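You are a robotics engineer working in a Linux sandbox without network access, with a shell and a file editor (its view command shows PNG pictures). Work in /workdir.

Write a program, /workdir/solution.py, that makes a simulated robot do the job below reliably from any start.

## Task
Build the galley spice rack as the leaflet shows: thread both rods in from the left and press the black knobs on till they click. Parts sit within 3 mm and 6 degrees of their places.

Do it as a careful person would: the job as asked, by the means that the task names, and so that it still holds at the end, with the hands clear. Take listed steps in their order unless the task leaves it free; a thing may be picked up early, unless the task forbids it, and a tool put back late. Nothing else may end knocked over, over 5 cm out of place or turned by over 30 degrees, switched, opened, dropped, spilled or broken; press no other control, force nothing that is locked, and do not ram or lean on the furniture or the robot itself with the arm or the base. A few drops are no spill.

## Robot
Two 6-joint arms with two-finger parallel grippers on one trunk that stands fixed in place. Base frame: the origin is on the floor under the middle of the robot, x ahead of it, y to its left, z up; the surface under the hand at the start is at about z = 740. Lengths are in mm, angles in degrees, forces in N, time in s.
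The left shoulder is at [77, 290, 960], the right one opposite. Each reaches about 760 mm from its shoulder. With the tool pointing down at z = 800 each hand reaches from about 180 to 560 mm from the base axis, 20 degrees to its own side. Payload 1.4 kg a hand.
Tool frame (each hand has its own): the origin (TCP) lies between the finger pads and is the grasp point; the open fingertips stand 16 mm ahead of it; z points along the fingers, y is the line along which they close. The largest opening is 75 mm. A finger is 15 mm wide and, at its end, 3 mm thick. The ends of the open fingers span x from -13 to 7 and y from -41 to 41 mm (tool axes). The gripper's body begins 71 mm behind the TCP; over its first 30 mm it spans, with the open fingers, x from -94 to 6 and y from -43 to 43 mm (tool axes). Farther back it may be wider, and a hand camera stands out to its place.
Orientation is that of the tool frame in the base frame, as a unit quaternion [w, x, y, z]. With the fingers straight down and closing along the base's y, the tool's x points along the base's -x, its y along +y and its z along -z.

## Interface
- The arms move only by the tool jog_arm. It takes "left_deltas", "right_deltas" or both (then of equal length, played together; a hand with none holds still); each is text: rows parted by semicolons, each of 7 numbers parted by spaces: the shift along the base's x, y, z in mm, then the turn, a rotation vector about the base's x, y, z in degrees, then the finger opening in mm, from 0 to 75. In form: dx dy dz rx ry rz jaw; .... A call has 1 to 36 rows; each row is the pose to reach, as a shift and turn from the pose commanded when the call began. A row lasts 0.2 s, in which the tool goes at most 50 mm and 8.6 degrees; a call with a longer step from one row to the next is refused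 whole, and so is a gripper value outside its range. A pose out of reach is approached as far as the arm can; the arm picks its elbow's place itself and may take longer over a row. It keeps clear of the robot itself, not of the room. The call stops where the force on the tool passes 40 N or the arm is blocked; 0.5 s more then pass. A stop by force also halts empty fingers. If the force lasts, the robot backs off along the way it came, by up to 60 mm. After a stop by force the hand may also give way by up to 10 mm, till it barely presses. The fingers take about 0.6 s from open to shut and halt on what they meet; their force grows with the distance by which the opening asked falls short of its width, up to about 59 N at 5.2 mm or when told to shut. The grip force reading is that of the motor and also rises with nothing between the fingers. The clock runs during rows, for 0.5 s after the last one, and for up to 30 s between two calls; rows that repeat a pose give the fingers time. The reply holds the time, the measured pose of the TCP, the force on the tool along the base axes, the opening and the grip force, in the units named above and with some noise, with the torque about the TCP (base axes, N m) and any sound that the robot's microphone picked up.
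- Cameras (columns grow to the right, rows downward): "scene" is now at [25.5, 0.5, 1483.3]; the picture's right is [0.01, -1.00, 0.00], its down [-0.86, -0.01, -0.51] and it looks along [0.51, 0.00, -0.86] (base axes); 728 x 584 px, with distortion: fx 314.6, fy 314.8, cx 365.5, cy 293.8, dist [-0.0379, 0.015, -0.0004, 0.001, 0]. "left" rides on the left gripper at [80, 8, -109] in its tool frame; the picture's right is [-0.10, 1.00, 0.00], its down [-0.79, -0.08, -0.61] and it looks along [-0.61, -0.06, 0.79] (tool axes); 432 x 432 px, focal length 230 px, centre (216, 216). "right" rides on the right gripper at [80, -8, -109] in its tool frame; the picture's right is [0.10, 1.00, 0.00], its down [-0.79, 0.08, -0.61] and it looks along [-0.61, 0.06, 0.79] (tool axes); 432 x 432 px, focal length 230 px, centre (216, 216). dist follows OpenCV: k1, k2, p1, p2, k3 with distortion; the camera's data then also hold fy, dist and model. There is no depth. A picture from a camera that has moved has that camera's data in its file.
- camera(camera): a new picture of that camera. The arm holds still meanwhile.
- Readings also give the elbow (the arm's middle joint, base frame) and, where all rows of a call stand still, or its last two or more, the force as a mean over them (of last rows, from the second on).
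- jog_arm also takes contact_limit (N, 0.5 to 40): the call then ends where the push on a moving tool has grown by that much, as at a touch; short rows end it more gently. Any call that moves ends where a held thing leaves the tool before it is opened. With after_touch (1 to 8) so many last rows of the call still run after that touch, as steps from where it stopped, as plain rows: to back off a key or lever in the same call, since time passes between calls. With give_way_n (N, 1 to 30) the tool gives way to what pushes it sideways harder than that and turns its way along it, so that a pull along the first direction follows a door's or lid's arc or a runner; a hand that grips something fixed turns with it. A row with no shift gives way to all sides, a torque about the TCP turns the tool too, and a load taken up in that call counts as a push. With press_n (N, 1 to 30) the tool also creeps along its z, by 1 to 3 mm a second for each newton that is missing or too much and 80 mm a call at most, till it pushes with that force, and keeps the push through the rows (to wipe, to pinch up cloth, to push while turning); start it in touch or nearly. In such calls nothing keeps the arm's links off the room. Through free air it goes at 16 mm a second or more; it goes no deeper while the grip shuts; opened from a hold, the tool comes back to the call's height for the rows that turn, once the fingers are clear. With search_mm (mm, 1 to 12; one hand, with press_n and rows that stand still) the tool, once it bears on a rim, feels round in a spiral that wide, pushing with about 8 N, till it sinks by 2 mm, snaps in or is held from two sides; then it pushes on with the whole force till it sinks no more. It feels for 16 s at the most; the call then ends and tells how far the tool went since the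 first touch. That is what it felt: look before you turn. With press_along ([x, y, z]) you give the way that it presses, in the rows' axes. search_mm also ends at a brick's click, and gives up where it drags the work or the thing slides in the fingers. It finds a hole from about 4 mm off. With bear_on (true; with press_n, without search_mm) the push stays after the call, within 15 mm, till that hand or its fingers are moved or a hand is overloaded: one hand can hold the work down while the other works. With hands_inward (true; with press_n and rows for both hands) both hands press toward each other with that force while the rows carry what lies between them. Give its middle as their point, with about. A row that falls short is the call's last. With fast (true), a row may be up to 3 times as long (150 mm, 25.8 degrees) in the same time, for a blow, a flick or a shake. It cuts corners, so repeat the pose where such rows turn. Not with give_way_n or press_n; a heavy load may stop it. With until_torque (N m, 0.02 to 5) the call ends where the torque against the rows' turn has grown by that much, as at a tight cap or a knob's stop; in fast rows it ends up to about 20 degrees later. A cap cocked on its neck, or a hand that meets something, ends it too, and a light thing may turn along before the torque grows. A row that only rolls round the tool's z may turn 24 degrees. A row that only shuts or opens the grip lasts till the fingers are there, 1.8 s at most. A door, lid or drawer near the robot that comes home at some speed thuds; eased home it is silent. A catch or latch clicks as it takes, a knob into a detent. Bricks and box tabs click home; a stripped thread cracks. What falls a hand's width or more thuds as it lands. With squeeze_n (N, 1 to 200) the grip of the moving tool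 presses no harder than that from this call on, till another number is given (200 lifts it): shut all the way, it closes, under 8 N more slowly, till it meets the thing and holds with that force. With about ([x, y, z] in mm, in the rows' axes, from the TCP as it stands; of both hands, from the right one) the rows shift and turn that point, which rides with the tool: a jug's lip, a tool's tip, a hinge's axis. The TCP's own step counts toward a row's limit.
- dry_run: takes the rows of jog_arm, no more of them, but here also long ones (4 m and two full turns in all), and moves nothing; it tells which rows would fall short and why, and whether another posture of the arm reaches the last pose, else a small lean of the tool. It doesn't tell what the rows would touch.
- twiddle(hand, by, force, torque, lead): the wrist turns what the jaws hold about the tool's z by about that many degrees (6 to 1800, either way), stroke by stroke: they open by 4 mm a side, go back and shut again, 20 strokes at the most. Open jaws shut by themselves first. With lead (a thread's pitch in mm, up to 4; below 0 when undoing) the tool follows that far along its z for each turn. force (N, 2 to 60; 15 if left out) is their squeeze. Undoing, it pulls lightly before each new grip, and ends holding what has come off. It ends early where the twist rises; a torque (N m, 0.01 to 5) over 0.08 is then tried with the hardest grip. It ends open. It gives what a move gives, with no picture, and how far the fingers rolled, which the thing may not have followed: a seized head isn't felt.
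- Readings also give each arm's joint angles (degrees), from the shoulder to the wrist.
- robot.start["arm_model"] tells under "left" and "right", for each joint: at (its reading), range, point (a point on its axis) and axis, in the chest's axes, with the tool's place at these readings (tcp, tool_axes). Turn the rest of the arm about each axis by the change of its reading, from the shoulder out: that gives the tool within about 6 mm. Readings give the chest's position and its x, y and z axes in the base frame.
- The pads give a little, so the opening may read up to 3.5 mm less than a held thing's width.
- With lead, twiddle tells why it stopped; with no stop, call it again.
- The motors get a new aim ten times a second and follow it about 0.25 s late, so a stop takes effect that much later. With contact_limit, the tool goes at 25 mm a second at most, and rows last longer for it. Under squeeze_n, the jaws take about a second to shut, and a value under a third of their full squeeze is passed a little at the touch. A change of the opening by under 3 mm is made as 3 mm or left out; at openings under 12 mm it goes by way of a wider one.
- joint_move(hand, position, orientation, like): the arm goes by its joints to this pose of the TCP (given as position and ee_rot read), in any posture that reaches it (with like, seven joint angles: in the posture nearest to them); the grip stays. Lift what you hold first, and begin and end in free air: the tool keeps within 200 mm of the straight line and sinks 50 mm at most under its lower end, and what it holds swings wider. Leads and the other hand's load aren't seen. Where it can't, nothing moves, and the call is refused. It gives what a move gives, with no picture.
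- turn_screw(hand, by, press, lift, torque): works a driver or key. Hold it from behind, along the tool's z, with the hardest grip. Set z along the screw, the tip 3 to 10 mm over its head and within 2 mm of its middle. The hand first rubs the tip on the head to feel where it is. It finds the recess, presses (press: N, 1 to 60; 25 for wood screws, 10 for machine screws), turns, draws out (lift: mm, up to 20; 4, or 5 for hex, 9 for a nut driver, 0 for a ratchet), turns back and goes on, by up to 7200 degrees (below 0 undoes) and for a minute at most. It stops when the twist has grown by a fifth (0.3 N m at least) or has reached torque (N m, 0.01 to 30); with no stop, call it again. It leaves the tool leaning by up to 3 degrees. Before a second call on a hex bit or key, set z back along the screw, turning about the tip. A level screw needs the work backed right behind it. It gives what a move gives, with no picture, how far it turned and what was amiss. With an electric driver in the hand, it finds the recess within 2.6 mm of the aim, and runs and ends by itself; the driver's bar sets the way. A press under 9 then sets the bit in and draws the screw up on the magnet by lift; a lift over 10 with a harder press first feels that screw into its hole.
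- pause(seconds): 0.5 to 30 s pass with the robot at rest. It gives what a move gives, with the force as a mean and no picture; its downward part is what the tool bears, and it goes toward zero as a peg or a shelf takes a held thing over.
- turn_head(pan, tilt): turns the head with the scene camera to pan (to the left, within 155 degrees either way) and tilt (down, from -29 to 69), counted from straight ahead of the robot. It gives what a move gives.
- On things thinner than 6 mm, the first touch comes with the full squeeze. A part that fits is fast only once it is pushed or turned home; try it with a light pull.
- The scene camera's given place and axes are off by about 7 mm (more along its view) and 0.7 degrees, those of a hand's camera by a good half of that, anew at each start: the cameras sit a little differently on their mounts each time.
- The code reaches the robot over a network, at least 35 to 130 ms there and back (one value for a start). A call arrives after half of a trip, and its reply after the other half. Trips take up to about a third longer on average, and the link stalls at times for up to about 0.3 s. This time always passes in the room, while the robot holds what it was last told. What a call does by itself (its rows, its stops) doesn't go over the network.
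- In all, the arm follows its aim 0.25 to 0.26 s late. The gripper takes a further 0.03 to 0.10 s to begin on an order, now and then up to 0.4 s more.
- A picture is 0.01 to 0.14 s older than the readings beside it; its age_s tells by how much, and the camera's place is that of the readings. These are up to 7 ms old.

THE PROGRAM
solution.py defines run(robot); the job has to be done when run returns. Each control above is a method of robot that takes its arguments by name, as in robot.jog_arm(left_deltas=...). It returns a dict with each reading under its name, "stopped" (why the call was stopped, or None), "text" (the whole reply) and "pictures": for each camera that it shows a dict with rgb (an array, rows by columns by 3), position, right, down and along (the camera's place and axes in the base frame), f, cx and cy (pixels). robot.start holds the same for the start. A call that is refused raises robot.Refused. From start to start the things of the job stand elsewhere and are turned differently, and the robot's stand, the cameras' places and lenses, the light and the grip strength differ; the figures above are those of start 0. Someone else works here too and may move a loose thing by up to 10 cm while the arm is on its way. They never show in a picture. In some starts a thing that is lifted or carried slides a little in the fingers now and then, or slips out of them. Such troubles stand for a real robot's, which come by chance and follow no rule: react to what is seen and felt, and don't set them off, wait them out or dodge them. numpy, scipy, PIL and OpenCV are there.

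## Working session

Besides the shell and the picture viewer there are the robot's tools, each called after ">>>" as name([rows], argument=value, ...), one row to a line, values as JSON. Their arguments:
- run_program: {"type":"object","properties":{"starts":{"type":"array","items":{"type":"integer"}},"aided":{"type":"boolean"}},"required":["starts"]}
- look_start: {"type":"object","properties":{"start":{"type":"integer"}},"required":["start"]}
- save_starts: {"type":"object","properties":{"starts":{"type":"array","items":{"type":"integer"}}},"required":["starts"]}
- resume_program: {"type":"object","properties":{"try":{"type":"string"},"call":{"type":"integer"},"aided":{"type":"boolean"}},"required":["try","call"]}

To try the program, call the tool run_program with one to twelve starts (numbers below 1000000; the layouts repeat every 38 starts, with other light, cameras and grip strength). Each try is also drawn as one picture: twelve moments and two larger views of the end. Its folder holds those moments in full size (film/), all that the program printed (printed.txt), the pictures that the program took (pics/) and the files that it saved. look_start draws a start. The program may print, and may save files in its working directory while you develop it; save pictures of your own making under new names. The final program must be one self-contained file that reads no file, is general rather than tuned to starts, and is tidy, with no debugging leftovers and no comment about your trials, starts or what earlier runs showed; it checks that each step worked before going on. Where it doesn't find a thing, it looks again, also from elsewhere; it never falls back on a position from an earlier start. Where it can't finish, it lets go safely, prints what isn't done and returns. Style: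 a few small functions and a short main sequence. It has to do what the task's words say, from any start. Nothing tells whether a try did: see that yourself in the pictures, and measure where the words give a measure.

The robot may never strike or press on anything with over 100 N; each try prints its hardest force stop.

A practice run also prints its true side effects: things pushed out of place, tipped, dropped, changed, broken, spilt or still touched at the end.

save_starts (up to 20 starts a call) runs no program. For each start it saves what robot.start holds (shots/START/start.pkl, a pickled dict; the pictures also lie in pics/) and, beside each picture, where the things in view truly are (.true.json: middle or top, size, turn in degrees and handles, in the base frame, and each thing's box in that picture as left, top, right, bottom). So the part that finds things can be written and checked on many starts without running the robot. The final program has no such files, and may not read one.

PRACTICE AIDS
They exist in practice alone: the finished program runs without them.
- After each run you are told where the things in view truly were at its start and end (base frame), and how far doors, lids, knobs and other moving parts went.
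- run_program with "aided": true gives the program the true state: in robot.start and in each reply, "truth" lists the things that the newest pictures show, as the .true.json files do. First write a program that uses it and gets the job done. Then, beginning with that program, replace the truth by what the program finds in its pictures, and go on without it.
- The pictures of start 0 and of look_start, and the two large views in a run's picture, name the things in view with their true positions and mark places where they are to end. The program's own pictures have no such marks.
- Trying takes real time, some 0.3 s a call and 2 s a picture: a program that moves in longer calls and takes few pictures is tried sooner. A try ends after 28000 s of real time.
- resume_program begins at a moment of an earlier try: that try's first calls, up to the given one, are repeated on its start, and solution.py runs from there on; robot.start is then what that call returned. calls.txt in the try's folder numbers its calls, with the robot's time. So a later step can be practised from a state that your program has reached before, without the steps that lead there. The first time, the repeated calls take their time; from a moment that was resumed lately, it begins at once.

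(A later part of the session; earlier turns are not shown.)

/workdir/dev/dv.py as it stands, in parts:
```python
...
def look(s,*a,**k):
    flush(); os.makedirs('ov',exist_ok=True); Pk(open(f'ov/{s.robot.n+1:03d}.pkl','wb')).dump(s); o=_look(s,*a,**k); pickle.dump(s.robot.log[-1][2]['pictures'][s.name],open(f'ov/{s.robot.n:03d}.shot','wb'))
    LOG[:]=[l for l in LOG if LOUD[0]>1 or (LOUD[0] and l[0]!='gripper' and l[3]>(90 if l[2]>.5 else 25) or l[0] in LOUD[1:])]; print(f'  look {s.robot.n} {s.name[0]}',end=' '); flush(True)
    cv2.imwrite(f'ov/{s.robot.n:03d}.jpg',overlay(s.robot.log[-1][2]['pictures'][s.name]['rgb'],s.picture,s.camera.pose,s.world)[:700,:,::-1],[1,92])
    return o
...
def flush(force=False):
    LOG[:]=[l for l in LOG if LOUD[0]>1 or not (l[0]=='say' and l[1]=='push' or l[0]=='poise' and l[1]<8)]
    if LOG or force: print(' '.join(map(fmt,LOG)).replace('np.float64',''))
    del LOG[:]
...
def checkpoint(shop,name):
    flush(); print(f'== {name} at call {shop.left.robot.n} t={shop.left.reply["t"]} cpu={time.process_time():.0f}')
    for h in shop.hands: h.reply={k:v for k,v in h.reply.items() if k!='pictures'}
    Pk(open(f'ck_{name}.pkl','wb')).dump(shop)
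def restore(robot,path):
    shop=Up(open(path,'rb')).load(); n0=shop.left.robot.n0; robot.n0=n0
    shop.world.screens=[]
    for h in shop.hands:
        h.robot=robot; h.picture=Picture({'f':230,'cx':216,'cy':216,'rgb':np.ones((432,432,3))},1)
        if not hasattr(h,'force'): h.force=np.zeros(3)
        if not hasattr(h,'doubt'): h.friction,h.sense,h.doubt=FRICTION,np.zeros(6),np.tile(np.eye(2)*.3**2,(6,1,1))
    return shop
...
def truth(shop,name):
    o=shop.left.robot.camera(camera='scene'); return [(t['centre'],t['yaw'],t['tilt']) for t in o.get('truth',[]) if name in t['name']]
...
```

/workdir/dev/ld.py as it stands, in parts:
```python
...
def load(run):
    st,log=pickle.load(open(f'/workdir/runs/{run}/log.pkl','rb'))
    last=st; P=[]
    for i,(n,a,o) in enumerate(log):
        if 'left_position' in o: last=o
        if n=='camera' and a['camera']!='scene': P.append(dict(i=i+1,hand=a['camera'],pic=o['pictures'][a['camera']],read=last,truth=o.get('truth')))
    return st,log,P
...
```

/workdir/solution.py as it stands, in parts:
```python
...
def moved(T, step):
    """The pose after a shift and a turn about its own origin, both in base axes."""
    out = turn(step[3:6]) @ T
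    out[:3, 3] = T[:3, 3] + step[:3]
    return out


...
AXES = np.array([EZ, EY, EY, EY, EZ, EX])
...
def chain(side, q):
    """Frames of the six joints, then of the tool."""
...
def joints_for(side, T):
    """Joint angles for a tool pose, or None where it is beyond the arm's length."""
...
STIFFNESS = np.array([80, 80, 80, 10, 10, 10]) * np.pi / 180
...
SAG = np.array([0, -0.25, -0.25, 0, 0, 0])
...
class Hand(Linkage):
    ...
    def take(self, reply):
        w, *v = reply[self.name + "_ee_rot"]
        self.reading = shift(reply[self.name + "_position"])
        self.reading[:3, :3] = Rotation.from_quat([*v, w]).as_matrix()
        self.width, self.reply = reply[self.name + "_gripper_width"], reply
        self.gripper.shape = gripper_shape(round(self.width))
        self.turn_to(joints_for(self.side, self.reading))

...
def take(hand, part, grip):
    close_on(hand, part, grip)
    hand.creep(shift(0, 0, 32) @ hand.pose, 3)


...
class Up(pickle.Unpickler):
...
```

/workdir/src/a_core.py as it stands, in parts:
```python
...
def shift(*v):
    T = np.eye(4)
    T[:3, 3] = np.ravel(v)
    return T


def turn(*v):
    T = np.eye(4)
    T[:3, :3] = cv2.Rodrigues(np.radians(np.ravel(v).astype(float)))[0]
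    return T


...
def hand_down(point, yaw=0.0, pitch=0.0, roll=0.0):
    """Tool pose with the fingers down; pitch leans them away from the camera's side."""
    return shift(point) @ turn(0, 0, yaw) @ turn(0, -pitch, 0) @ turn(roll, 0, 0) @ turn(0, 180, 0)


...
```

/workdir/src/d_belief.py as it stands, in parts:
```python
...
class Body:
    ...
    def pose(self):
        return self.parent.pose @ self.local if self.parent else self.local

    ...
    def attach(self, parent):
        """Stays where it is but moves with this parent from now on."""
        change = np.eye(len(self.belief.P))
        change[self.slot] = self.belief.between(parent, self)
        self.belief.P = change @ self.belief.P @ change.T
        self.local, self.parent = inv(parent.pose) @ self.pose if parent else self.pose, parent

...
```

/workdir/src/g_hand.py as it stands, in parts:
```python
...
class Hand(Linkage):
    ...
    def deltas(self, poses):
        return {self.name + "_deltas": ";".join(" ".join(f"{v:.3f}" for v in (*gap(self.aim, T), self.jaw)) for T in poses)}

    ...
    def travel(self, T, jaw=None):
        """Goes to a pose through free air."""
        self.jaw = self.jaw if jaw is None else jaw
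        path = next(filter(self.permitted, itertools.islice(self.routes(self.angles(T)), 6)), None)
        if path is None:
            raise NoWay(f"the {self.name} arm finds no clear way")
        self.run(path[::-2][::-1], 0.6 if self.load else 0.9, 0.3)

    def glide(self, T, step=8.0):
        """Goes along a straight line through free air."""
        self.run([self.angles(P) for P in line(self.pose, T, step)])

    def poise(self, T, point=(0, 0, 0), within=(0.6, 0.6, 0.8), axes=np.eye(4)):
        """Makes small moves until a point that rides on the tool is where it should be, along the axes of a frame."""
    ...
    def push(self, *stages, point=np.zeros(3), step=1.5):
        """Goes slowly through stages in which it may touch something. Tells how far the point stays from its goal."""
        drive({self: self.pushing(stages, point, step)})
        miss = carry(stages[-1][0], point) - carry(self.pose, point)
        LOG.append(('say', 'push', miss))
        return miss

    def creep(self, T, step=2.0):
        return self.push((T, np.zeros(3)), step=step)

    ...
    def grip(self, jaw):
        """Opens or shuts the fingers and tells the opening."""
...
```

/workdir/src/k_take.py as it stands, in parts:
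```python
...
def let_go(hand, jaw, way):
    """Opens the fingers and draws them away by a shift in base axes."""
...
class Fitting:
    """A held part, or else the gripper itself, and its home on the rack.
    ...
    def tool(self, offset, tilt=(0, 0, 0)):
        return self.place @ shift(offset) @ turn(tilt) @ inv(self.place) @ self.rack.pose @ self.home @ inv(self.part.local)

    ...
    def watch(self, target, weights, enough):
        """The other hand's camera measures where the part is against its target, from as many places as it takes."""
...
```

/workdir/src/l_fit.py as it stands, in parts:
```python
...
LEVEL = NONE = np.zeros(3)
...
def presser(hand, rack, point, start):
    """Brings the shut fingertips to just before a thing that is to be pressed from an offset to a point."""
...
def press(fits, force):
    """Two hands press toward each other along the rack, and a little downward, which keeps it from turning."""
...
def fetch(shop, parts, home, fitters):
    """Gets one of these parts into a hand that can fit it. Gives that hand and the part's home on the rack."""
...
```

```bash
cd /workdir && cat dev/dv.py dev/e7.py dev/e8.py dev/e9.py dev/e10.py dev/e11.py dev/e12.py mk.sh
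```

```text
# ================================================================ development harness
import pickle, time, sys, os, traceback
np.set_printoptions(precision=2,suppress=True,linewidth=170)
class Rec:
    def __init__(s,r): s.r=r; s.start=r.start; s.log=[]; s.Refused=r.Refused; s.truth={}; s.n0=0
    def __getstate__(s): return {'n0':s.n0+len(s.log)}
    def __setstate__(s,d): s.__dict__.update(d)
    def __getattr__(s,n):
        f=getattr(s.r,n)
        def g(**k):
            o=f(**k); s.log.append((n,k,o))
            if o.get('stopped'): print('   STOP',s.n,n,o['stopped'])
            for l in o['text'].split('\n'):
                if 'out of reach' in l or 'fall short' in l or 'leant' in l or 'sound' in l or 'hear' in l or 'click' in l or 'thud' in l: print('   SOUND',s.n,l[:150])
            return o
        return g
    @property
    def n(s): return s.n0+len(s.log)
    def save(s): open('n0','w').write(str(s.n0)); pickle.dump((s.start,s.log),open('log.pkl','wb'))
def overlay(rgb,pic,C,W,s=2):
    im=cv2.resize(rgb,None,fx=s,fy=s,interpolation=cv2.INTER_CUBIC)
    for b in W.known():
        v=View(pic,C,b.pose,*W.scene([b]))
        for p,ba,o in zip((v.uv+.5)*s-.5,v.bare,v.outline): cv2.circle(im,(int(round(p[0]*8)),int(round(p[1]*8))),5,(0,255,0) if ba else (0,255,255) if o else (255,0,255),-1,cv2.LINE_AA,3)
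    return im
_look=Hand.look; LOUD=[1]
def look(s,*a,**k):
    flush(); os.makedirs('ov',exist_ok=True); Pk(open(f'ov/{s.robot.n+1:03d}.pkl','wb')).dump(s); o=_look(s,*a,**k); pickle.dump(s.robot.log[-1][2]['pictures'][s.name],open(f'ov/{s.robot.n:03d}.shot','wb'))
    LOG[:]=[l for l in LOG if LOUD[0]>1 or (LOUD[0] and l[0]!='gripper' and l[3]>(90 if l[2]>.5 else 25) or l[0] in LOUD[1:])]; print(f'  look {s.robot.n} {s.name[0]}',end=' '); flush(True)
    cv2.imwrite(f'ov/{s.robot.n:03d}.jpg',overlay(s.robot.log[-1][2]['pictures'][s.name]['rgb'],s.picture,s.camera.pose,s.world)[:700,:,::-1],[1,92])
    return o
Hand.look=look
def fmt(l):
    if l[0]=='search': return f'    search {l[1]}{l[2][:4]}'
    if l[0]=='poise': return f'[poise {l[1]} {l[2].round(1)}]'
    if l[0]=='say': return '['+' '.join(str(np.round(x,2)) if not isinstance(x,str) else x for x in l[1:])+']'
    return f'{l[0][:9]}{"*" if l[1]>1 else ""}:{l[2]:.2f}/{l[3]:.0f}/{np.linalg.norm(l[4][:3]):.1f}'
def flush(force=False):
    LOG[:]=[l for l in LOG if LOUD[0]>1 or not (l[0]=='say' and l[1]=='push' or l[0]=='poise' and l[1]<8)]
    if LOG or force: print(' '.join(map(fmt,LOG)).replace('np.float64',''))
    del LOG[:]
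SHAPES={k:v for k,v in globals().items() if isinstance(v,Shape)}
class Pk(pickle.Pickler):
    def persistent_id(s,o):
        if isinstance(o,Shape):
            for k,v in SHAPES.items():
                if v is o: return ('S',k)
        if isinstance(o,Grip): return ('G',tuple(o))
        if isinstance(o,Picture) or (isinstance(o,np.ndarray) and o.ndim==3 and o.dtype==np.uint8): return ('N',None)
        if isinstance(o,type) and o.__name__ in ('Workshop','World','Hand','Body','Rec','Shape'): return ('S',o.__name__)
class Up(pickle.Unpickler):
    def persistent_load(s,p): return globals()[p[1]] if p[0]=='S' else Grip(*p[1]) if p[0]=='G' else None
def checkpoint(shop,name):
    flush(); print(f'== {name} at call {shop.left.robot.n} t={shop.left.reply["t"]} cpu={time.process_time():.0f}')
    for h in shop.hands: h.reply={k:v for k,v in h.reply.items() if k!='pictures'}
    Pk(open(f'ck_{name}.pkl','wb')).dump(shop)
def restore(robot,path):
    shop=Up(open(path,'rb')).load(); n0=shop.left.robot.n0; robot.n0=n0
    shop.world.screens=[]
    for h in shop.hands:
        h.robot=robot; h.picture=Picture({'f':230,'cx':216,'cy':216,'rgb':np.ones((432,432,3))},1)
        if not hasattr(h,'force'): h.force=np.zeros(3)
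        if not hasattr(h,'doubt'): h.friction,h.sense,h.doubt=FRICTION,np.zeros(6),np.tile(np.eye(2)*.3**2,(6,1,1))
    return shop
def show(T): return np.r_[T[:3,3],rotvec(T)]
def truth(shop,name):
    o=shop.left.robot.camera(camera='scene'); return [(t['centre'],t['yaw'],t['tilt']) for t in o.get('truth',[]) if name in t['name']]
def run(robot):
    robot=Rec(robot)
    try: main(robot)
    except Exception: flush(); print(traceback.format_exc())
    finally: flush(); robot.save()

def st(h,tag,ref,body=None,point=None):
    flush(); b=body or h.load; T=inv(ref)@b.pose
    print(tag,h.robot.n,'part',np.r_[carry(T,[0,0,0] if point is None else point),rotvec(T)].round(1),'F',h.reply[h.name+'_wrist_force'],'w',h.width)
def main(robot):
    shop=restore(robot,'/workdir/runs/022_start0/ck_base.pkl'); L,R=shop.hands; shop.site=shop.base.pose[:3,3].copy()
    for h in shop.hands: h.doubt[:,0,0]+=1; h.friction=FRICTION; h.look()
    todo=list(shop.uprights)
    for x in SLOTS[::-1]:
        hand,home=fetch(shop,todo,shift(x,0,18),shop.hands); todo.remove(hand.load)
        fit_upright(shop,hand,home); settle(shop,hand,home,[.2,.3,.2,.5,.8,.4]); flush(); print(truth(shop,'upright'),truth(shop,'base'))
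    checkpoint(shop,'uprights')
def main(robot):
    shop=restore(robot,'/workdir/runs/036_start0/ck_uprights.pkl'); L,R=shop.hands
    hand,home=fetch(shop,[shop.board],shift(0,28,18),shop.hands)
    fit_board(shop,hand,home); flush(); print(truth(shop,'rack back'),truth(shop,'base'))
    settle(shop,hand,home,[.4,.3,.2,.5,.2,.2]); checkpoint(shop,'board')
def main(robot):
    shop=restore(robot,'/workdir/runs/039_start0/ck_board.pkl'); L,R=shop.hands; fence(shop)
    todo=list(shop.rods); LOUD.append('rod')
    for z in (45.3,77.3):
        hand,home=fetch(shop,todo,shift(4,-28,z),[L]); rod=hand.load; todo.remove(rod)
        fit_rod(shop,hand,home); push_home(shop,hand,rod,home)
        flush(); print(truth(shop,'guard'),truth(shop,'base'))
    checkpoint(shop,'rods')
def press(fits,force):
    paths={}
    for fit in fits:
        h=fit.hand; paths[h]=h.pushing([(h.pose,fit.place[:3,0]*h.side*force)],fit.tip,1.5)
    n=max(map(len,paths.values()))
    drive({h:p+p[-1:]*(n-len(p)) for h,p in paths.items()})
    flush(); print('press',force,[(f.offset.round(1),f.hand.reply[f.hand.name+'_wrist_force']) for f in fits])
def main(robot):
    shop=restore(robot,'/workdir/runs/046_start0/ck_rods.pkl'); L,R=shop.hands; LOUD.append('knob')
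    todo=list(shop.knobs); z=45.3
    hand,home=fetch(shop,todo,shift(116,-28,z)@turn(0,0,180),[R]); knob=hand.load
    fit=Fitting(hand,shop.base,home,[10,0,0]); hand.travel(fit.tool([35,0,0]))
    fit.watch(shop.base,[.2,1,1,0,.1,.1],.6); flush(); print(truth(shop,'end knob'),show(knob.pose),truth(shop,'base'),show(shop.base.pose))
    back=presser(L,shop.base,[-109.5,-28,z],0); back.push(([-1,0,0],LEVEL,NONE))
    checkpoint(shop,'knob1')
    fit.poise([15,0,0],within=(1.5,.6,.6))
    for x in (9,4,0): fit.push(([x,0,0],LEVEL,NONE))
    for F in (2,4,6): press([back,fit],F)
    print(truth(shop,'end knob'),truth(shop,'guard'),truth(shop,'base'))
    press([back,fit],0)
    knob.attach(shop.base); let_go(hand,38,shop.base.pose[:3,:3]@[25,0,35])
    print(truth(shop,'end knob'),truth(shop,'guard'),truth(shop,'base')); R.look(); checkpoint(shop,'knob2')
def main(robot):
    shop=restore(robot,'/workdir/runs/047_start0/ck_knob2.pkl'); L,R=shop.hands; z=45.3
    L.creep(shift(0,25,0)@L.pose,4); back=presser(L,shop.base,[-109.5,-28,z],0); back.push(([-1,0,0],LEVEL,NONE))
    fit=presser(R,shop.base,[126,-28,z],4); fit.push(([2,0,0],LEVEL,NONE)); checkpoint(shop,'knob3')
    for F in (4,8,11,14,17,20,23,26,29,32):
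        t=press([back,fit],F)['text']; flush()
        if 'click' in t or L.reply['stopped']: print([l for l in t.split('\n') if not l.startswith(('left','right'))],[k for k in L.reply if not k.startswith(('left','right'))]); break
        if max(np.abs(f.offset[1:]).max() for f in (back,fit))>8: break
    print(truth(shop,'end knob'),truth(shop,'guard'),truth(shop,'base'))
    press([back,fit],0); fit.push(([25,0,0],LEVEL,NONE),step=4); back.push(([-25,0,0],LEVEL,NONE),step=4); R.look()
def main(robot):
    shop=restore(robot,'/workdir/runs/046_start0/ck_rods.pkl'); L,R=shop.hands
    L.creep(shift(0,40,0)@L.pose,4); L.travel(hand_down([330,250,960]),0); out=[]; rng=np.random.default_rng(1)
    while len(out)<500:
        T=hand_down(rng.uniform([190,80,770],[300,330,850]),rng.uniform(-130,-50),rng.uniform(30,88))@turn(0,0,rng.uniform(-180,180))
        q=joints_for(1,T)
        if q is None or min((q-LOWEST).min(),(HIGHEST-q).min())<3: continue
        s=separation(L.links(chain(1,q),0),ROBOT,60)
        if not -15<s<50: continue
        q0=joints_for(1,L.aim); far=shift(90,0,20)@T; q1=joints_for(1,far)
        if q1 is None or min((q1-LOWEST).min(),(HIGHEST-q1).min())<1:
            far=shift(50,0,0)@T; q1=joints_for(1,far)
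            if q1 is None or min((q1-LOWEST).min(),(HIGHEST-q1).min())<1: continue
        rows=[chain(1,q0+(q1-q0)*k/6)[-1] for k in range(1,7)]+[T]
        try: r=robot.r.dry_run(left_deltas=';'.join(' '.join(f'{v:.2f}' for v in (*gap(L.aim,P),0)) for P in rows))
        except robot.Refused as e: continue
        out.append((q,s,r['text']))
    pickle.dump((out,L.camera.local,robot.start),open('guard.pkl','wb')); print(out[0][2][:600]); print([k for k in r])
#!/bin/bash
cd /workdir; cat src/[a-y]_*.py dev/dv.py $1 > solution.py
```

View /workdir/start0/pics/000_scene.png

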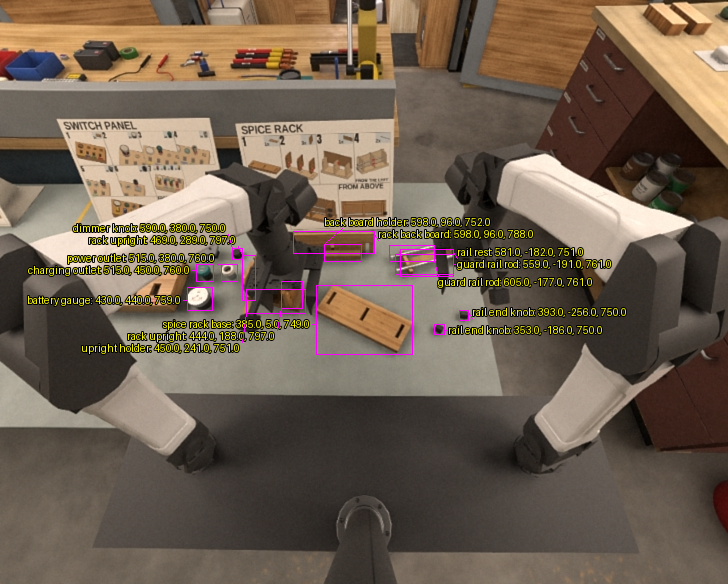

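```bash
cd /workdir && cat src/d_belief.py src/f_world.py
```

```text
# ---------------------------------------------------------------- what is known, and how well

class Belief:
    """A Kalman filter over the arms' errors and the places of all things."""

    def __init__(self):
        self.P, self.members = np.zeros((0, 0)), []

    def enlist(self, member, sigma):
        member.slot = slice(len(self.P), len(self.P) + len(sigma))
        self.P = block_diag(self.P, np.diag(np.square(sigma)))
        self.members.append(member)

    def between(self, a, b):
        """How b moves against a (None: the room), in b's axes, with each error."""
        return np.linalg.solve(twists(b.pose), b.motion() - (a.motion() if a else 0))

    def spread(self, a, b):
        J = self.between(a, b)
        return J @ self.P @ J.T

    def fuse(self, a, b, seen, information):
        """Takes in that b was seen at this pose in a's frame."""
        total = np.zeros(len(self.P))
        for _ in range(3):
            J = self.between(a, b)
            miss = step_of(inv(b.pose) @ (a.pose if a else np.eye(4)) @ seen)
            gain = self.P @ J.T @ np.linalg.solve(np.eye(6) + information @ J @ self.P @ J.T, information)
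            step = gain @ (miss + J @ total) - total
            total += step
            for member in self.members:
                member.correct(step[member.slot])
        self.P = self.P - gain @ J @ self.P
        self.P = (self.P + self.P.T) / 2

    def fade(self, slot, keep, noise):
        """Keeps a share of what is known about some errors and adds new noise (a covariance) to them."""
        self.P[slot] *= keep
        self.P[:, slot] *= keep
        self.P[slot, slot] += noise


class Body:
    """A rigid thing that lies in the room or rides on another body or on a hand."""

    def __init__(self, belief, name, shape, local, sigma, parent=None):
        self.belief, self.name, self.shape = belief, name, shape
        self.local, self.parent = local, parent
        self.found = False
        belief.enlist(self, sigma)

    @property
    def located(self):
        return self.parent.located if self.parent else self.found

    @property
    def pose(self):
        return self.parent.pose @ self.local if self.parent else self.local

    @property
    def middle(self):
        return carry(self.pose, self.shape.middle)

    def motion(self):
        J = self.parent.motion() if self.parent else np.zeros((6, len(self.belief.P)))
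        J[:, self.slot] = twists(self.pose)
        return J

    def correct(self, step):
        self.local = self.local @ nudge(step)

    def rides_on(self, other):
        return self is other or (self.parent is not None and self.parent.rides_on(other))

    def attach(self, parent):
        """Stays where it is but moves with this parent from now on."""
        change = np.eye(len(self.belief.P))
        change[self.slot] = self.belief.between(parent, self)
        self.belief.P = change @ self.belief.P @ change.T
        self.local, self.parent = inv(parent.pose) @ self.pose if parent else self.pose, parent

    def loosen(self, sigma, axes=np.eye(4), keep=1.0):
        """Allows for shifts along and turns about the axes of a frame that is given in the body's own."""
        A = twists(axes) * sigma
        self.belief.fade(self.slot, keep, A @ A.T)

    def put(self, local, sigma, parent=None, axes=np.eye(4)):
        self.local, self.parent = local, parent
        self.loosen(sigma, axes, keep=0)


JOINT_DOUBT = np.r_[[2, 2, 2, 3, 2, 3.5], [6, 4, 3, 0.4, 1, 0], [0, 0.05, 0.15, 0.3, 0.3, 0.3]]
SLOP = np.array([0.4, 0.4, 0.4, 0.1, 0.1, 0.1])


class Linkage:
    """An arm's true pose from its motors' angles, with errors that the pictures bring to light:
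    the joints' zeros, the arm's footing, the joints' give under weight and a little slop."""

    located = True

    def __init__(self, belief, side):
        self.belief, self.side = belief, side
        self.errors, self.q = np.zeros(24), np.zeros(6)
        self.shoulder = shift(60, 300 * side, 920)
        belief.enlist(self, np.r_[JOINT_DOUBT, SLOP])
        self.correct(0)

    def correct(self, step):
        self.errors = self.errors + step
        self.zeros, footing, self.give, slop = self.errors.reshape(4, 6)
        self.footing, self.slop = self.shoulder @ nudge(footing) @ inv(self.shoulder), nudge(slop)
        self.torques = weight_torques(chain(self.side, self.q + self.zeros))
        self.frames = self.footing @ chain(self.side, self.q + self.zeros + self.give * self.torques)
        self.pose = self.frames[-1] @ self.slop

    def rides_on(self, other):
        return self is other

    def turn_to(self, q):
        keep = np.exp(-np.abs(q - self.q).max() / 25)
        self.belief.fade(slice(self.slot.stop - 6, self.slot.stop), keep, np.diag(SLOP ** 2) * (1 - keep ** 2))
        self.q = q
        self.correct(np.r_[np.zeros(18), self.errors[18:] * (keep - 1)])

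    def joint_twists(self):
        return np.array([twists(F)[:, 3:] @ axis for F, axis in zip(self.frames, AXES)]).T

    def joint_levers(self, point):
        """How far a point that rides on the tool moves with a degree of each joint (6 x 3)."""
        joints = self.joint_twists()
        return joints[:3].T + np.cross(joints[3:].T, point) * np.pi / 180

    def motion(self):
        J, joints = np.zeros((6, len(self.belief.P))), self.joint_twists()
        J[:, self.slot] = np.c_[joints, twists(self.shoulder), joints * self.torques, twists(self.pose)]
        return J

    def motors(self, T, exact=True):
        """The motors' angles that bring the tool to a true pose, or None."""
        q = joints_for(self.side, inv(self.footing) @ T @ inv(self.slop))
        if q is not None:
            return q - self.zeros - self.give * (weight_torques(chain(self.side, q)) if exact else self.torques)

    def leeway(self, T):
        """Degrees left to the nearest joint limit or to the stretched elbow; below 0 is out of reach."""
        q = self.motors(T, exact=False)
        return -99.0 if q is None else min((q - LOWEST).min(), (HIGHEST - q).min())


# ---------------------------------------------------------------- the things on the bench

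GOOD_MATCH = {"wood": 0.45, "black": 0.45, "steel": 0.3}
FLOOR = np.array([0.15, 0.15, 0.15, 0.1, 0.1, 0.1])
NUDGED = np.array([6, 6, 0, 0, 0, 3])
ON_BENCH = np.array([40, 40, 0.1, 0.05, 0.05, 25])


def level_axes(pose, point):
    """The room's axes at a point of a body, in the body's frame."""
    return inv(pose) @ shift(carry(pose, point))


class World(Belief):
    def __init__(self):
        super().__init__()
        self.bodies, self.fixtures, self.screens = [], [], []

    def add(self, name, shape, local=np.eye(4), sigma=np.zeros(6), parent=None):
        self.bodies.append(Body(self, name, shape, local, sigma, parent))
        return self.bodies[-1]

    def known(self):
        return [body for body in self.bodies if body.located]

    def family(self, lead):
        return [body for body in self.bodies if body.rides_on(lead)]

    def scene(self, group):
        """The group's shapes relative to its first body, and all the other shapes as they stand."""
        return ([(body.shape, inv(group[0].pose) @ body.pose) for body in group],
                [(body.shape, body.pose, 1.5 if body.name == "gripper" else -0.3)
                 for body in self.known() if body not in group] + [(*placed, 0) for placed in self.screens])

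    def find_near(self, picture, camera, group, widening=0):
        """Matches a group round the place where it is expected."""
        lead = group[0]
        return match(picture, camera.pose, lead.pose, *self.scene(group), self.spread(camera, lead) * 2 + widening)

    def check(self, picture, camera, group, floor):
        """Takes in a group's match. True if it is there, False if not, None if it can't be seen."""
        lead, fit = group[0], self.find_near(picture, camera, group)
        if fit is None:
            return None
        pose, information, quality, amount = fit
        LOG.append((lead.name, len(group), quality, amount, step_of(inv(lead.pose) @ pose)))
        if quality < GOOD_MATCH[lead.shape.stuff]:
            return False
        self.fuse(camera, lead, inv(camera.pose) @ pose, floored(information, floor))
        return True

    def notice_nudge(self, picture, camera, group):
        """Allows for a small shift on the bench if the group matches clearly better that way."""
        lead, still = group[0], self.find_near(picture, camera, group)
        if still and still[3] > 25 and still[2] < 0.72:
            axes = level_axes(lead.pose, lead.shape.middle)
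            A = twists(axes) * NUDGED
            nudged = self.find_near(picture, camera, group, A @ A.T)
            if nudged and nudged[2] > max(still[2] + 0.08, 0.55):
                LOG.append(('say', 'nudged', 0, 999, lead.name, still[2], nudged[2], step_of(inv(lead.pose) @ nudged[0])))
                lead.loosen(NUDGED, axes)
                self.fuse(camera, lead, inv(camera.pose) @ nudged[0], floored(nudged[1], FLOOR * 8))

    def observe(self, picture, camera, bodies):
        """Brings the belief up to date with a picture, beginning with what shows best."""
        views = {body: View(picture, camera.pose, body.pose, *self.scene([body])) for body in bodies}
        shown = sorted((body for body in bodies if views[body].amount > 6), key=lambda body: -views[body].amount)
        for body in shown:
            group = [body] + [b for b in self.family(body) if b is not body]
            if body.parent is None:
                self.notice_nudge(picture, camera, group)
            if len(group) > 1 and np.median(views[body].blur(self.spread(camera, body))) > 1.5:
                self.check(picture, camera, group, FLOOR * 8)
        seen = {body: self.check(picture, camera, [body], FLOOR) for body in shown}
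        for lead in bodies:
            votes = [(1 if seen[body] else -1) * views[body].amount for body in shown if body.rides_on(lead)]
            if votes:
                seen[lead] = seen.get(lead) or sum(votes) > 0
        return seen

    def guesses(self, picture, camera, group, rest, yaws, area):
        """Scored poses for a group that rests like this, at the spots where the picture shows its stuff."""
        shapes, others = self.scene(group)
        stuff, eye, middle = shapes[0][0].stuff, camera[:3, 3], carry(rest, shapes[0][0].middle)
        uv = np.argwhere(blurred(picture.stuff[stuff], 2.5)[::2, ::2] > 0.3)[:, ::-1] * 2.0
        rays = picture.rays(camera, uv)
        rays = rays[rays[:, 2] < -0.3]
        spots = np.unique(np.round((eye + rays * (middle[2] - eye[2]) / rays[:, 2:])[:, :2] / 5), axis=0) * 5
        spots = np.c_[spots, np.full(len(spots), middle[2])][area(spots)]
        spots = spots[~obstructed(eye, spots, others)]
        cells = np.round(spots / 110)
        for cell, yaw in itertools.product(np.unique(cells, axis=0), yaws):
            near = spots[(cells == cell).all(1)]
            pose = shift(near.mean(0)) @ turn(0, 0, yaw) @ shift(-middle) @ rest
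            view = View(picture, camera, pose, shapes, [])
            if view.amount > 6:
                k = view.sample(100)
                uv = picture.project(camera, view.points[k] + (near - near.mean(0))[:, None])
                score = picture.merit(stuff, 2.5, uv, view.normal[k], view.bare[k]).mean(1)
                yield score.max(), shift(near[score.argmax()] - near.mean(0)) @ pose

    def shows(self, picture, camera, points):
        """Whether most of the points are in the picture and not behind a gripper."""
        uv = picture.project(camera.pose, points)
        grippers = [(body.shape, body.pose, 0) for body in self.bodies if body.name == "gripper"]
        return np.mean(((uv > 0) & (uv < picture.size)).all(1) & ~obstructed(camera.pose[:3, 3], points, grippers)) > 0.7

    def search(self, picture, camera, lead, rests, yaws, area):
        """Looks for a body (with what rides on it) all over an area of the bench."""
        group = [lead] + [body for body in self.family(lead) if body is not lead]
        guesses = [g for rest in rests for g in self.guesses(picture, camera.pose, group, rest, yaws, area)]
        fits = []
        for _, pose in sorted(guesses, key=lambda g: -g[0])[:8]:
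            if not self.shows(picture, camera, carry(pose, lead.shape.corners)):
                continue
            lead.put(pose, ON_BENCH, axes=level_axes(pose, lead.shape.middle))
            sight = unit(lead.middle - camera.pose[:3, 3])
            rough = block_diag((np.eye(3) - np.outer(sight, sight)) / 4 ** 2, np.diag([0, 0, 1 / 7 ** 2]))
            A = np.linalg.inv(twists(level_axes(pose, lead.shape.middle)))
            spread = np.linalg.inv(np.linalg.inv(self.spread(camera, lead)) + A.T @ rough @ A)
            fit = match(picture, camera.pose, pose, *self.scene(group), spread)
            if fit:
                fits.append((fit[2] * fit[3] / (fit[3] + 10), pose, fit))
        LOG.append(('search', lead.name, [(round(f[0], 2), round(f[2][2], 2), round(f[2][3])) for f in fits]))
        _, pose, fit = max(fits, key=lambda f: f[0], default=(0, None, None))
        lead.found = fit is not None and fit[2] > GOOD_MATCH[lead.shape.stuff] + 0.1
        if lead.found:
            lead.put(pose, ON_BENCH, axes=level_axes(pose, lead.shape.middle))
            self.fuse(camera, lead, inv(camera.pose) @ fit[0], floored(fit[1], FLOOR * 8))
        return lead.found
LOG = []
```

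```bash
cd /workdir && ls runs/052_start0 runs/052_start0/film; cat runs/052_start0/printed.txt | tail -30; python3 -c "
import pickle
s,log=pickle.load(open('runs/052_start0/log.pkl','rb'))
import collections,re
c=collections.Counter()
for n,k,o in log:
    for l in o['text'].split('\n'):
        if not l.startswith(('left','right','t:','chest','head')): c[re.sub(r'[-0-9.]+','#',l)[:160]]+=1
for l,n in c.items(): print(n,l)
print(log[-8][2]['text']); print(log[-8][2].keys())
"
```

```text
runs/052_start0:
calls.txt
ck_knob3.pkl
film
film.png
log.pkl
n0
ov
pics
printed.txt
solution.py

runs/052_start0/film:
00_942s.png
01_942s.png
02_987s.png
03_987s.png
04_987s.png
05_987s.png
06_987s.png
07_988s.png
08_988s.png
09_988s.png
10_997s.png
11_997s.png
[presser 3.05 [-126.36  -27.87   50.38  158.81  -13.89   74.05]]
  look 372 l back boar:0.85/136/0.9 upright:0.87/103/0.4 base:0.69/94/0.4 rod:0.36/70/0.2
[at [-1.  -0.8  0.1] [-0.1  0.  -0.3]] [presser 2.99 [ 142.63  -28.     50.38   -0.   -130.     -0.  ]]
  look 378 r upright:0.77/121/1.2 back boar:0.65/113/0.2 base:0.76/94/0.4 knob:0.40/48/1.9 rod:0.29/42/0.5
[at [ 2.4 -0.5  0.6] [ 0.  -0.   0.1]]
== knob3 at call 381 t=972.0 cpu=4
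[press 4 [0.4 2.  0.5] [ 1.8 -0.5  0.8] [0.6 5.4 0.5] [ 0.5 -3.7 -1.9]]
[press 8 [ 1.3  2.1 -0.3] [ 1.4 -0.8  0.9] [-1.   8.9  2.3] [-0.2 -5.3 -0.3]]
[press 11 [ 1.3 -1.4 -0.5] [ 1.1 -0.8  1. ] [ 0.9 10.8  0.6] [-0.8 -9.2  0.7]]
[press 14 [ 1.6 -1.5 -1. ] [0.8 0.3 1. ] [-0.1 15.  -0.9] [  0.3 -14.7   0.6]]
[press 17 [ 1.8 -0.4 -0.7] [0.2 3.3 0.5] [-2.  15.5  1.2] [  0.9 -14.7   0.1]]
[press 20 [ 2.3 -0.2 -0.7] [-0.4  5.8  0.2] [-0.4 17.2  0. ] [ -2.5 -13.6   2.5]]
[press 23 [ 2.9 -0.8 -0.5] [-0.3  3.4  0.3] [-0.3 19.2  0.7] [  1.  -16.6  -4.7]]
[press 26 [14.  -3.3  7.7] [-10.6  -6.4   9.3] [-0.2 12.2 -0.6] [  2.7 -10.   -1.3]]
[([353.0, -186.0, 750.0], 58.0, 90), ([231.0, -130.0, 786.0], 173.0, 91)] [([238.0, -16.0, 786.0], 177.0, 90), ([238.0, -16.0, 817.0], 177.0, 90)] [([266.0, -13.0, 749.0], -93.0, 0)]
[press 0 [13.1 -0.1 -0.4] [-8.8 -0.  -1.1] [-1.   3.3  1.3] [ 1.6 -4.8 -2.9]] [at [24.5 -0.6  0.6] [ 0.2  0.1 -0.4]] [at [-22.4   1.2  -0. ] [-0.   0.2 -0.1]]
  look 396 r [nudged 0 999 base 0.17 0.65 [ 15.66 -10.58   0.03  -0.18  -0.11  -3.12]] upright:0.85/135/0.7 back boar:0.66/112/1.1 knob:0.49/49/2.4 rod:0.26/40/0.7
2 every row is in reach
6 taken
t: 987.4
left_position: [248.7, 111.2, 787.7]
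left_ee_rot: [-0.348, -0.592, 0.685, -0.242]
left_wrist_force: [-0.2, 12.2, -0.6]
left_mean force: [-0.38, 12.37, -0.42]
left_wrist_torque: [0.04, -0.07, -0.07]
left_gripper_width: 0.0
left_grip_force: 45.6
left_joint angles: [9.4, 34.2, 0.0, 144.7, 7.0, 40.1, 88.4]
left_elbow: [225.9, 273.2, 1177.9]
right_position: [242.6, -131.0, 802.4]
right_ee_rot: [-0.333, 0.618, 0.637, 0.32]
right_wrist_force: [2.7, -10.0, -1.3]
right_mean force: [2.44, -10.18, -0.41]
right_wrist_torque: [-0.32, -0.01, 0.09]
right_gripper_width: 0.0
right_grip_force: 39.5
right_joint angles: [2.4, 30.9, 0.0, 155.6, -7.0, 35.1, 90.9]
right_elbow: [215.1, -294.0, 1186.0]
left joints allow a turn about the tool's z of: [220.0, -20.0]
right joints allow a turn about the tool's z of: [20.0, -80.0]
chest position: [-0.0, 0.1, 959.9]
chest axes: [[1.0, 0.0, 0.0], [0.0, 1.0, 0.0], [0.0, 0.0, 1.0]]
head pan, tilt: [0.4, 59.4]
dict_keys(['stopped', 'text', 't', 'left_position', 'left_ee_rot', 'left_wrist_force', 'left_mean force', 'left_wrist_torque', 'left_gripper_width', 'left_grip_force', 'left_joint angles', 'left_elbow', 'right_position', 'right_ee_rot', 'right_wrist_force', 'right_mean force', 'right_wrist_torque', 'right_gripper_width', 'right_grip_force', 'right_joint angles', 'right_elbow', "left joints allow a turn about the tool's z of", "right joints allow a turn about the tool's z of", 'chest position', 'chest axes', 'head pan, tilt', 'truth', 'pictures'])
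```

```bash
cd /workdir && cat dev/lk.py dev/fake.py dev/tr.py && cat > dev/k1.py <<'EOF'
import sys,pickle
sys.path.insert(0,'/workdir')
exec(open('/workdir/solution.py').read())
shop=Up(open('runs/052_start0/ck_knob3.pkl','rb')).load()
s,log=pickle.load(open('runs/052_start0/log.pkl','rb')); n0=int(open('runs/052_start0/n0').read())
for h in shop.hands:
    aim=h.aim
    print(h.name,h.q)
    for n,k,o in log[381-n0:390-n0]:
        if n!='jog_arm' or h.name+'_deltas' not in k: continue
        row=np.array(k[h.name+'_deltas'].split(';')[-1].split(),float); aim=moved(aim,row[:6]); h.take(o)
        qc=joints_for(h.side,aim); F=chain(h.side,h.q); p=F[6][:3,3]/1000
        f=np.array(o[h.name+'_mean force']); m=np.array(o[h.name+'_wrist_torque'])
        tau=np.array([-(Fk[:3,:3]@a)@(m+np.cross(p-Fk[:3,3]/1000,f)) for Fk,a in zip(F,AXES)])
        print('dq',(qc-h.q).round(1),'K dq',((qc-h.q-SAG)*STIFFNESS).round(2),'tau',tau.round(2),'f',f,m)
EOF
python3 dev/k1.py
```

```text
# offline access to saved looks: h,pic=saved(run,idx)
import sys,pickle,glob,time
exec(''.join(open(f).read() for f in sorted(glob.glob('/workdir/src/[a-y]_*.py')))+open('/workdir/dev/dv.py').read())
def saved(run,i):
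    d=glob.glob(f'/workdir/runs/{run}*')[-1] if '/' not in run else run
    h=Up(open(f'{d}/ov/{i:03d}.pkl','rb')).load(); h.shot=pickle.load(open(f'{d}/ov/{i:03d}.shot','rb'))
    h.picture=Picture(h.shot,h.tint); h.world.screens=h.other.parts(h.other.q)[1:4]; return h
def looks(run): return sorted(int(f[-8:-5]) for f in glob.glob(f'/workdir/runs/{run}*/ov/*.shot'))
def body(h,name,k=0): return [b for b in h.world.bodies if b.name==name][k]
def zoom(h,b,T=None,s=4,half=110):
    T=b.pose if T is None else T; v=View(h.picture,h.camera.pose,T,*h.world.scene([b])); c=np.clip(np.median(v.uv,0).astype(int),half,432-half)-half
    im=cv2.resize(h.shot['rgb'][c[1]:c[1]+2*half,c[0]:c[0]+2*half],None,fx=s,fy=s,interpolation=cv2.INTER_CUBIC)
    uv=v.uv+v.normal*(v.outline*OUTLINE_BIAS[v.stuff])[:,None]
    miss,worth=h.picture.find_edges(v.stuff,uv,v.normal,v.outline,v.bare,1); f=worth*np.exp(-.5*(miss/.7)**2)
    for p,g,w in zip((v.uv-c+.5)*s-.5,f,worth): cv2.circle(im,(int(p[0]*8),int(p[1]*8)),9,(0,255,0) if g>.6 else (0,128,255) if w<.5 else (255,0,0),-1,cv2.LINE_AA,3)
    return im
def sheet(ims): cv2.imwrite('/workdir/pics/m.png',np.hstack(ims)[...,::-1])
# offline: a shop with the true layout and a perfect dummy robot
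import sys,pickle,glob,time
src=''.join(open(f).read() for f in sorted(glob.glob('/workdir/src/[a-y]_*.py')))
exec(src); np.set_printoptions(precision=1,suppress=True,linewidth=170)
def show(T): return np.r_[T[:3,3],rotvec(T)]
LAY=pickle.load(open('/workdir/dev/layouts.pkl','rb'))
class R: start=pickle.load(open('/workdir/runs/015_start0/log.pkl','rb'))[0]
def fake(n):
    shop=Workshop(R); ts=LAY[n]; g=lambda k:[t for t in ts if k in t['name']]
    def put(b,c,yaw,z=TABLE): b.local=standing(c[0],c[1],yaw,z); b.found=True
    put(shop.base,g('base')[0]['centre'],g('base')[0]['yaw'])
    for h,k,off in zip(shop.holders,('rack upright','rack back','rod'),(7,0,0)):
        yaw=g(k)[0]['yaw']; c=np.mean([t['centre'] for t in g(k)],0)-turn(0,0,yaw)[:3,1]*off; put(h,c,yaw)
    for b,t in zip(shop.knobs,g('end knob')): put(b,t['centre'],t['yaw'],TABLE+9.5)
    for h in shop.hands: h.turn_to(h.angles(hand_down([240,370*h.side,1010]))); h.wish=h.q
    fence(shop)
    return shop
# trace: python3 dev/tr.py RUN hand from to  -> cmd-q per call
import sys,glob,pickle
exec(open('/workdir/src/a_core.py').read()); np.set_printoptions(precision=1,suppress=True,linewidth=190)
run=sorted(glob.glob(f'/workdir/runs/{sys.argv[1]}*'))[-1]; n=sys.argv[2]; a,b=map(int,sys.argv[3:5]); s=SIDES[n]
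st,log=pickle.load(open(run+'/log.pkl','rb')); n0=int(open(run+'/n0').read())
for i,(c,k,r) in enumerate(log):
    if a<=i+1+n0<=b and c not in ('camera','dry_run'):
        w,*v=r[n+'_ee_rot']; T=shift(r[n+'_position']); T[:3,:3]=Rotation.from_quat([*v,w]).as_matrix()
        d=k.get(n+'_deltas','').split(';')
        print(i+1+n0,r['t'],len(d),'q',joints_for(s,T),'p',T[:3,3],'F',r[n+'_wrist_force'],'w',r[n+'_gripper_width'],r[n+'_grip_force'],r['stopped'] or '',[l for l in r['text'].split('\n') if not l.startswith(('left','right','t:','chest','head'))])
left [ -6.47  34.08  54.79   9.5  -46.89 -87.08]
dq [-0.3 -0.2  0.  -0.4 -1.4 -0. ] K dq [-0.49  0.1   0.39 -0.07 -0.24 -0.  ] tau [-0.98  0.09 -0.04 -0.03 -0.31 -0.05] f [0.34 4.85 0.54] [-0.01 -0.02 -0.02]
dq [-0.9 -0.2 -0.2 -0.4 -2.9  0.2] K dq [-1.23  0.12  0.02 -0.07 -0.5   0.04] tau [-1.7  -0.04 -0.53 -0.18 -0.54 -0.19] f [-0.55  9.45  0.85] [-0.14 -0.08 -0.03]
dq [-1.5 -0.3  0.  -1.  -4.7  0.1] K dq [-2.06 -0.04  0.35 -0.18 -0.83  0.02] tau [-2.4   0.06 -0.18 -0.13 -0.79 -0.01] f [ 0.96 11.7   0.96] [-0.02  0.04  0.01]
dq [-1.8 -0.2 -0.7 -1.3 -4.9 -0.5] K dq [-2.47  0.02 -0.67 -0.23 -0.86 -0.08] tau [-2.76 -0.32 -0.55 -0.21 -1.05 -0.11] f [ 0.46 14.38 -0.38] [-0.21  0.04 -0.05]
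dq [-2.1 -0.3 -1.2 -1.8 -6.8 -0.7] K dq [-2.87 -0.11 -1.36 -0.32 -1.19 -0.13] tau [-2.81 -0.71 -1.54 -0.58 -1.32 -0.26] f [-1.85 16.83 -0.1 ] [-0.13  0.   -0.07]
dq [-2.6 -0.2 -0.8 -1.7 -6.9 -0.9] K dq [-3.61  0.06 -0.7  -0.3  -1.21 -0.16] tau [-3.24 -0.44 -0.86 -0.26 -1.4  -0.21] f [-0.12 17.29 -0.56] [-0.14 -0.06 -0.04]
dq [-2.9 -0.1 -0.8 -2.3 -8.  -1.2] K dq [-4.11  0.16 -0.82 -0.39 -1.39 -0.2 ] tau [-3.7  -0.41 -1.06 -0.38 -1.48 -0.24] f [-0.26 19.99  0.2 ] [-0.17 -0.04 -0.06]
dq [-1.6 -0.3 -0.6 -1.8 -6.  -1.3] K dq [-2.18 -0.12 -0.53 -0.31 -1.05 -0.22] tau [-2.19 -0.43 -0.89 -0.28 -1.05 -0.2 ] f [-0.38 12.37 -0.42] [ 0.04 -0.07 -0.07]
right [-0.37 30.67 65.41 -5.55 51.64 89.64]
dq [ 0.4  0.1 -0.4  0.1  1.4 -0.2] K dq [ 0.52  0.52 -0.28  0.02  0.24 -0.03] tau [ 0.75 -0.02  0.28  0.08  0.48 -0.07] f [ 0.9  -3.34 -0.74] [-0.13  0.05  0.02]
dq [ 1.   0.1 -0.5  0.1  2.6 -0. ] K dq [ 1.4   0.47 -0.32  0.03  0.45 -0.01] tau [ 1.09 -0.07 -0.11 -0.05  0.46 -0.01] f [-0.23 -5.93 -0.09] [-0.04  0.02 -0.01]
dq [ 1.4  0.2 -0.4 -0.2  3.6 -0. ] K dq [ 1.99  0.59 -0.17 -0.04  0.62 -0.  ] tau [ 1.52 -0.11 -0.42 -0.16  0.57  0.03] f [-1.08 -8.88  0.43] [-0.03  0.01 -0.02]
dq [ 1.9  0.1 -0.4  0.2  4.5 -0.1] K dq [ 2.62  0.45 -0.14  0.03  0.78 -0.02] tau [ 2.53  0.02 -0.05 -0.04  0.86  0.01] f [ -0.09 -13.77   0.41] [0.01 0.03 0.05]
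dq [ 2.1  0.1 -0.4  1.4  5.6 -0.9] K dq [ 2.98  0.46 -0.26  0.25  0.98 -0.16] tau [ 3.3   0.14  0.26  0.05  1.14 -0.1 ] f [  0.87 -16.5    0.42] [-0.07  0.07  0.  ]
dq [ 2.5  0.7 -0.6  2.3  6.6 -1.3] K dq [ 3.55  1.32 -0.55  0.4   1.15 -0.23] tau [ 2.46  0.12 -0.57 -0.21  0.72  0.06] f [ -1.63 -13.89   2.24] [-0.13 -0.02 -0.03]
dq [ 3.2 -0.8  0.6  0.9  7.5 -0.2] K dq [ 4.42 -0.71  1.15  0.16  1.31 -0.03] tau [ 3.49 -0.53  0.27  0.15  1.84 -0.06] f [  1.17 -17.13  -4.14] [-0.01 -0.01 -0.02]
dq [ 1.6 -0.1  0.2  0.7  5.3  0.2] K dq [2.21 0.19 0.68 0.12 0.93 0.03] tau [ 2.18  0.25  0.76  0.27  1.   -0.04] f [  2.44 -10.18  -0.41] [-0.32 -0.01  0.09]
```

```bash
cd /workdir && cat > dev/e13.py <<'EOF'
def extra(r): return [l for l in r['text'].split('\n') if not l.startswith(('left','right','t:','chest','head'))]
def main(robot):
    shop=restore(robot,'/workdir/runs/046_start0/ck_rods.pkl'); L,R=shop.hands; LOUD[:]=[0]
    todo=list(shop.knobs); z=77.3
    hand,home=fetch(shop,todo,shift(116,-28,z)@turn(0,0,180),[R]); knob=hand.load
    fit=Fitting(hand,shop.base,home,[10,0,0]); hand.travel(fit.tool([35,0,0]))
    fit.watch(shop.base,[.2,1,1,0,.1,.1],1.2)
    back=presser(L,shop.base,[-109.5,-28,z],0); back.push(([-1,0,0],LEVEL,NONE))
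    fit.poise([15,0,0],within=(1.5,.6,.6))
    for x in (9,4,0): fit.push(([x,0,0],LEVEL,NONE))
    for F in (3,0): press([back,fit],F)
    knob.attach(shop.base); let_go(hand,38,shop.base.pose[:3,:3]@[25,0,35]); back.push(([-25,0,10],LEVEL,NONE),step=4)
    flush(); print(truth(shop,'end knob'),truth(shop,'guard'),truth(shop,'base')); R.look(); checkpoint(shop,'knobU')
    for h,x,jaw in ((L,-102.5,26),(R,111.5,46)):
        G=hand_down([x,-29,z+4.8+16],0,0)
        h.travel(shift(0,0,45)@shop.base.pose@G,jaw); h.look(); h.poise(shift(0,0,25)@shop.base.pose@G); h.look()
        h.glide(shift(0,0,4)@shop.base.pose@G,3); h.poise(shift(0,0,4)@shop.base.pose@G)
        print(h.creep(shift(0,0,-1)@shop.base.pose@G))
    checkpoint(shop,'pinch')
    print(L.grip(0)); R.jaw=0
    for F in (5,10,14,18,22,26,30,35,40,45,50,58):
        r=robot.jog_arm(**R.deltas([R.aim]*3),squeeze_n=F); R.take(r); L.take(r)
        print(F,R.width,r['right_grip_force'],L.width,extra(r))
        if extra(r): break
    R.look(); print(truth(shop,'end knob'),truth(shop,'guard'),truth(shop,'base'))
EOF
./mk.sh dev/e13.py
```

```text
(no output)
```

>>> resume_program(try="046_start0", call=317, aided=true)

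```text
start 0: the program ran to its end; ended at 952 s after 58 calls; force stops 0; side effects: none; picture: runs/053_start0/film.png
truly, at the start (base frame, mm): spice rack base middle [385.0, 5.0, 749.0], turned 62.0 degrees; rack upright middle [469.0, 289.0, 797.0], turned -104.0 degrees; rack upright middle [457.0, 239.0, 797.0], turned -104.0 degrees; rack upright middle [444.0, 188.0, 797.0], turned -104.0 degrees; rack back board middle [598.0, 96.0, 788.0], turned -89.0 degrees; guard rail rod middle [559.0, -191.0, 761.0], turned -72.0 degrees; guard rail rod middle [605.0, -177.0, 761.0], turned -72.0 degrees; rail end knob middle [353.0, -186.0, 750.0], turned 58.0 degrees; rail end knob middle [393.0, -256.0, 750.0], turned 80.0 degrees; upright holder middle [450.0, 241.0, 751.0], turned -104.0 degrees; rail rest middle [581.0, -182.0, 751.0], turned -72.0 degrees; back board holder middle [598.0, 96.0, 752.0], turned -89.0 degrees; power outlet middle [515.0, 380.0, 760.0], turned -90.0 degrees; battery gauge middle [430.0, 440.0, 759.0], turned -90.0 degrees; charging outlet middle [515.0, 450.0, 760.0], turned -90.0 degrees; dimmer knob middle [590.0, 380.0, 750.0], turned -90.0 degrees
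truly, at the end (base frame, mm): spice rack base middle [277.0, 1.0, 749.0], turned -90.0 degrees; rack upright middle [278.0, 101.0, 792.0], turned -90.0 degrees; rack upright middle [278.0, 1.0, 792.0], turned -90.0 degrees; rack upright middle [278.0, -99.0, 792.0], turned -90.0 degrees; rack back board middle [306.0, 1.0, 801.0], turned -90.0 degrees; guard rail rod middle [250.0, -2.0, 785.0], turned 180.0 degrees; guard rail rod middle [250.0, -2.0, 817.0], turned 180.0 degrees; rail end knob middle [353.0, -186.0, 750.0], turned 58.0 degrees; rail end knob middle [250.0, -116.0, 817.0], turned 180.0 degrees; upright holder middle [449.0, 241.0, 751.0], turned -105.0 degrees; rail rest middle [581.0, -181.0, 751.0], turned -72.0 degrees; battery gauge middle [430.0, 440.0, 759.0], turned -90.0 degrees; power outlet middle [515.0, 380.0, 760.0], turned -90.0 degrees; back board holder middle [607.0, 98.0, 752.0], turned -82.0 degrees; charging outlet middle [515.0, 450.0, 760.0], turned -90.0 degrees; dimmer knob middle [590.0, 380.0, 750.0], turned -90.0 degrees
[take knob right 24.71 [ -7.82   0.    11.8  171.67  -0.    54.13]]
  look 322 r 
  look 324 r 
[doubt 4.62]
  look 333 l 
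[doubt 1.93]
  look 337 l 
[doubt 1.26]
  look 340 l 
[doubt 1.05] [presser 1.96 [-126.87  -28.     77.9  -151.81    0.    -96.71]]
  look 344 l 
[at [-2.2  0.8 -0.2] [ 0.1 -0.   0.4]] [at [9.8 1.7 0.7] [-0.3 -0.2 -0.2]] [at [ 4.4  0.8 -0.3] [-0.1 -0.1 -0.1]] [at [0.9 1.2 0.3] [-0.  -0.  -0.4]] [press 3 [-1.8  0.5  1. ] [0.9 0.9 0.5] [-1.7 -0.6  0.5] [ 1.2 -2.6 -1.2]] [press 0 [-2.6 -0.4  0.8] [1.3 1.  0.3] [-1.9 -1.7 -1.4] [-0.3 -0.5 -1.4]] [at [-23.8   2.3  12.8] [-0.1  0.8  0.4]]
[([353.0, -186.0, 750.0], 58.0, 90), ([250.0, -116.0, 817.0], 180.0, 90)] [([250.0, -2.0, 785.0], 180.0, 90), ([250.0, -2.0, 817.0], 180.0, 90)] [([277.0, 1.0, 749.0], -90.0, 0)]
  look 369 r 
== knobU at call 369 t=949.4 cpu=12
   SOUND 370 left hand would fall short: row 20 (row 20: joint 6 at its end (1 is at the shoulder); short by 11.0 mm and 172.0 degrees; another posture of the arm 
   SOUND 371 left hand would fall short: row 21, 22 (row 21: joint 6 at its end (1 is at the shoulder); short by 11.0 mm and 171.0 degrees; another posture of the 
   SOUND 372 left hand would fall short: row 21, 22, 23 (row 21: joint 6 at its end (1 is at the shoulder); short by 10.0 mm and 167.0 degrees; another posture of 
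   SOUND 373 left hand would fall short: row 21, 22 (row 21: joint 6 at its end (1 is at the shoulder); short by 17.0 mm and 174.0 degrees; another posture of the 
   SOUND 374 left hand would fall short: row 20, 21, 22, 23 (row 20: joint 4 at its end (1 is at the shoulder); short by 14.0 mm and 295.0 degrees; another posture
   SOUND 375 left hand would fall short: row 22 (row 22: joint 6 at its end (1 is at the shoulder); short by 16.0 mm and 170.0 degrees; another posture of the arm 
Traceback (most recent call last):
  File "solution.py", line 1860, in run
    try: main(robot)
         ~~~~^^^^^^^
  File "solution.py", line 1882, in main
    h.travel(shift(0,0,45)@shop.base.pose@G,jaw); h.look(); h.poise(shift(0,0,25)@shop.base.pose@G); h.look()
    ~~~~~~~~^^^^^^^^^^^^^^^^^^^^^^^^^^^^^^^^^^^^
  File "solution.py", line 1074, in travel
    raise NoWay(f"the {self.name} arm finds no clear way")
<run_path>.NoWay: the left arm finds no clear way
```

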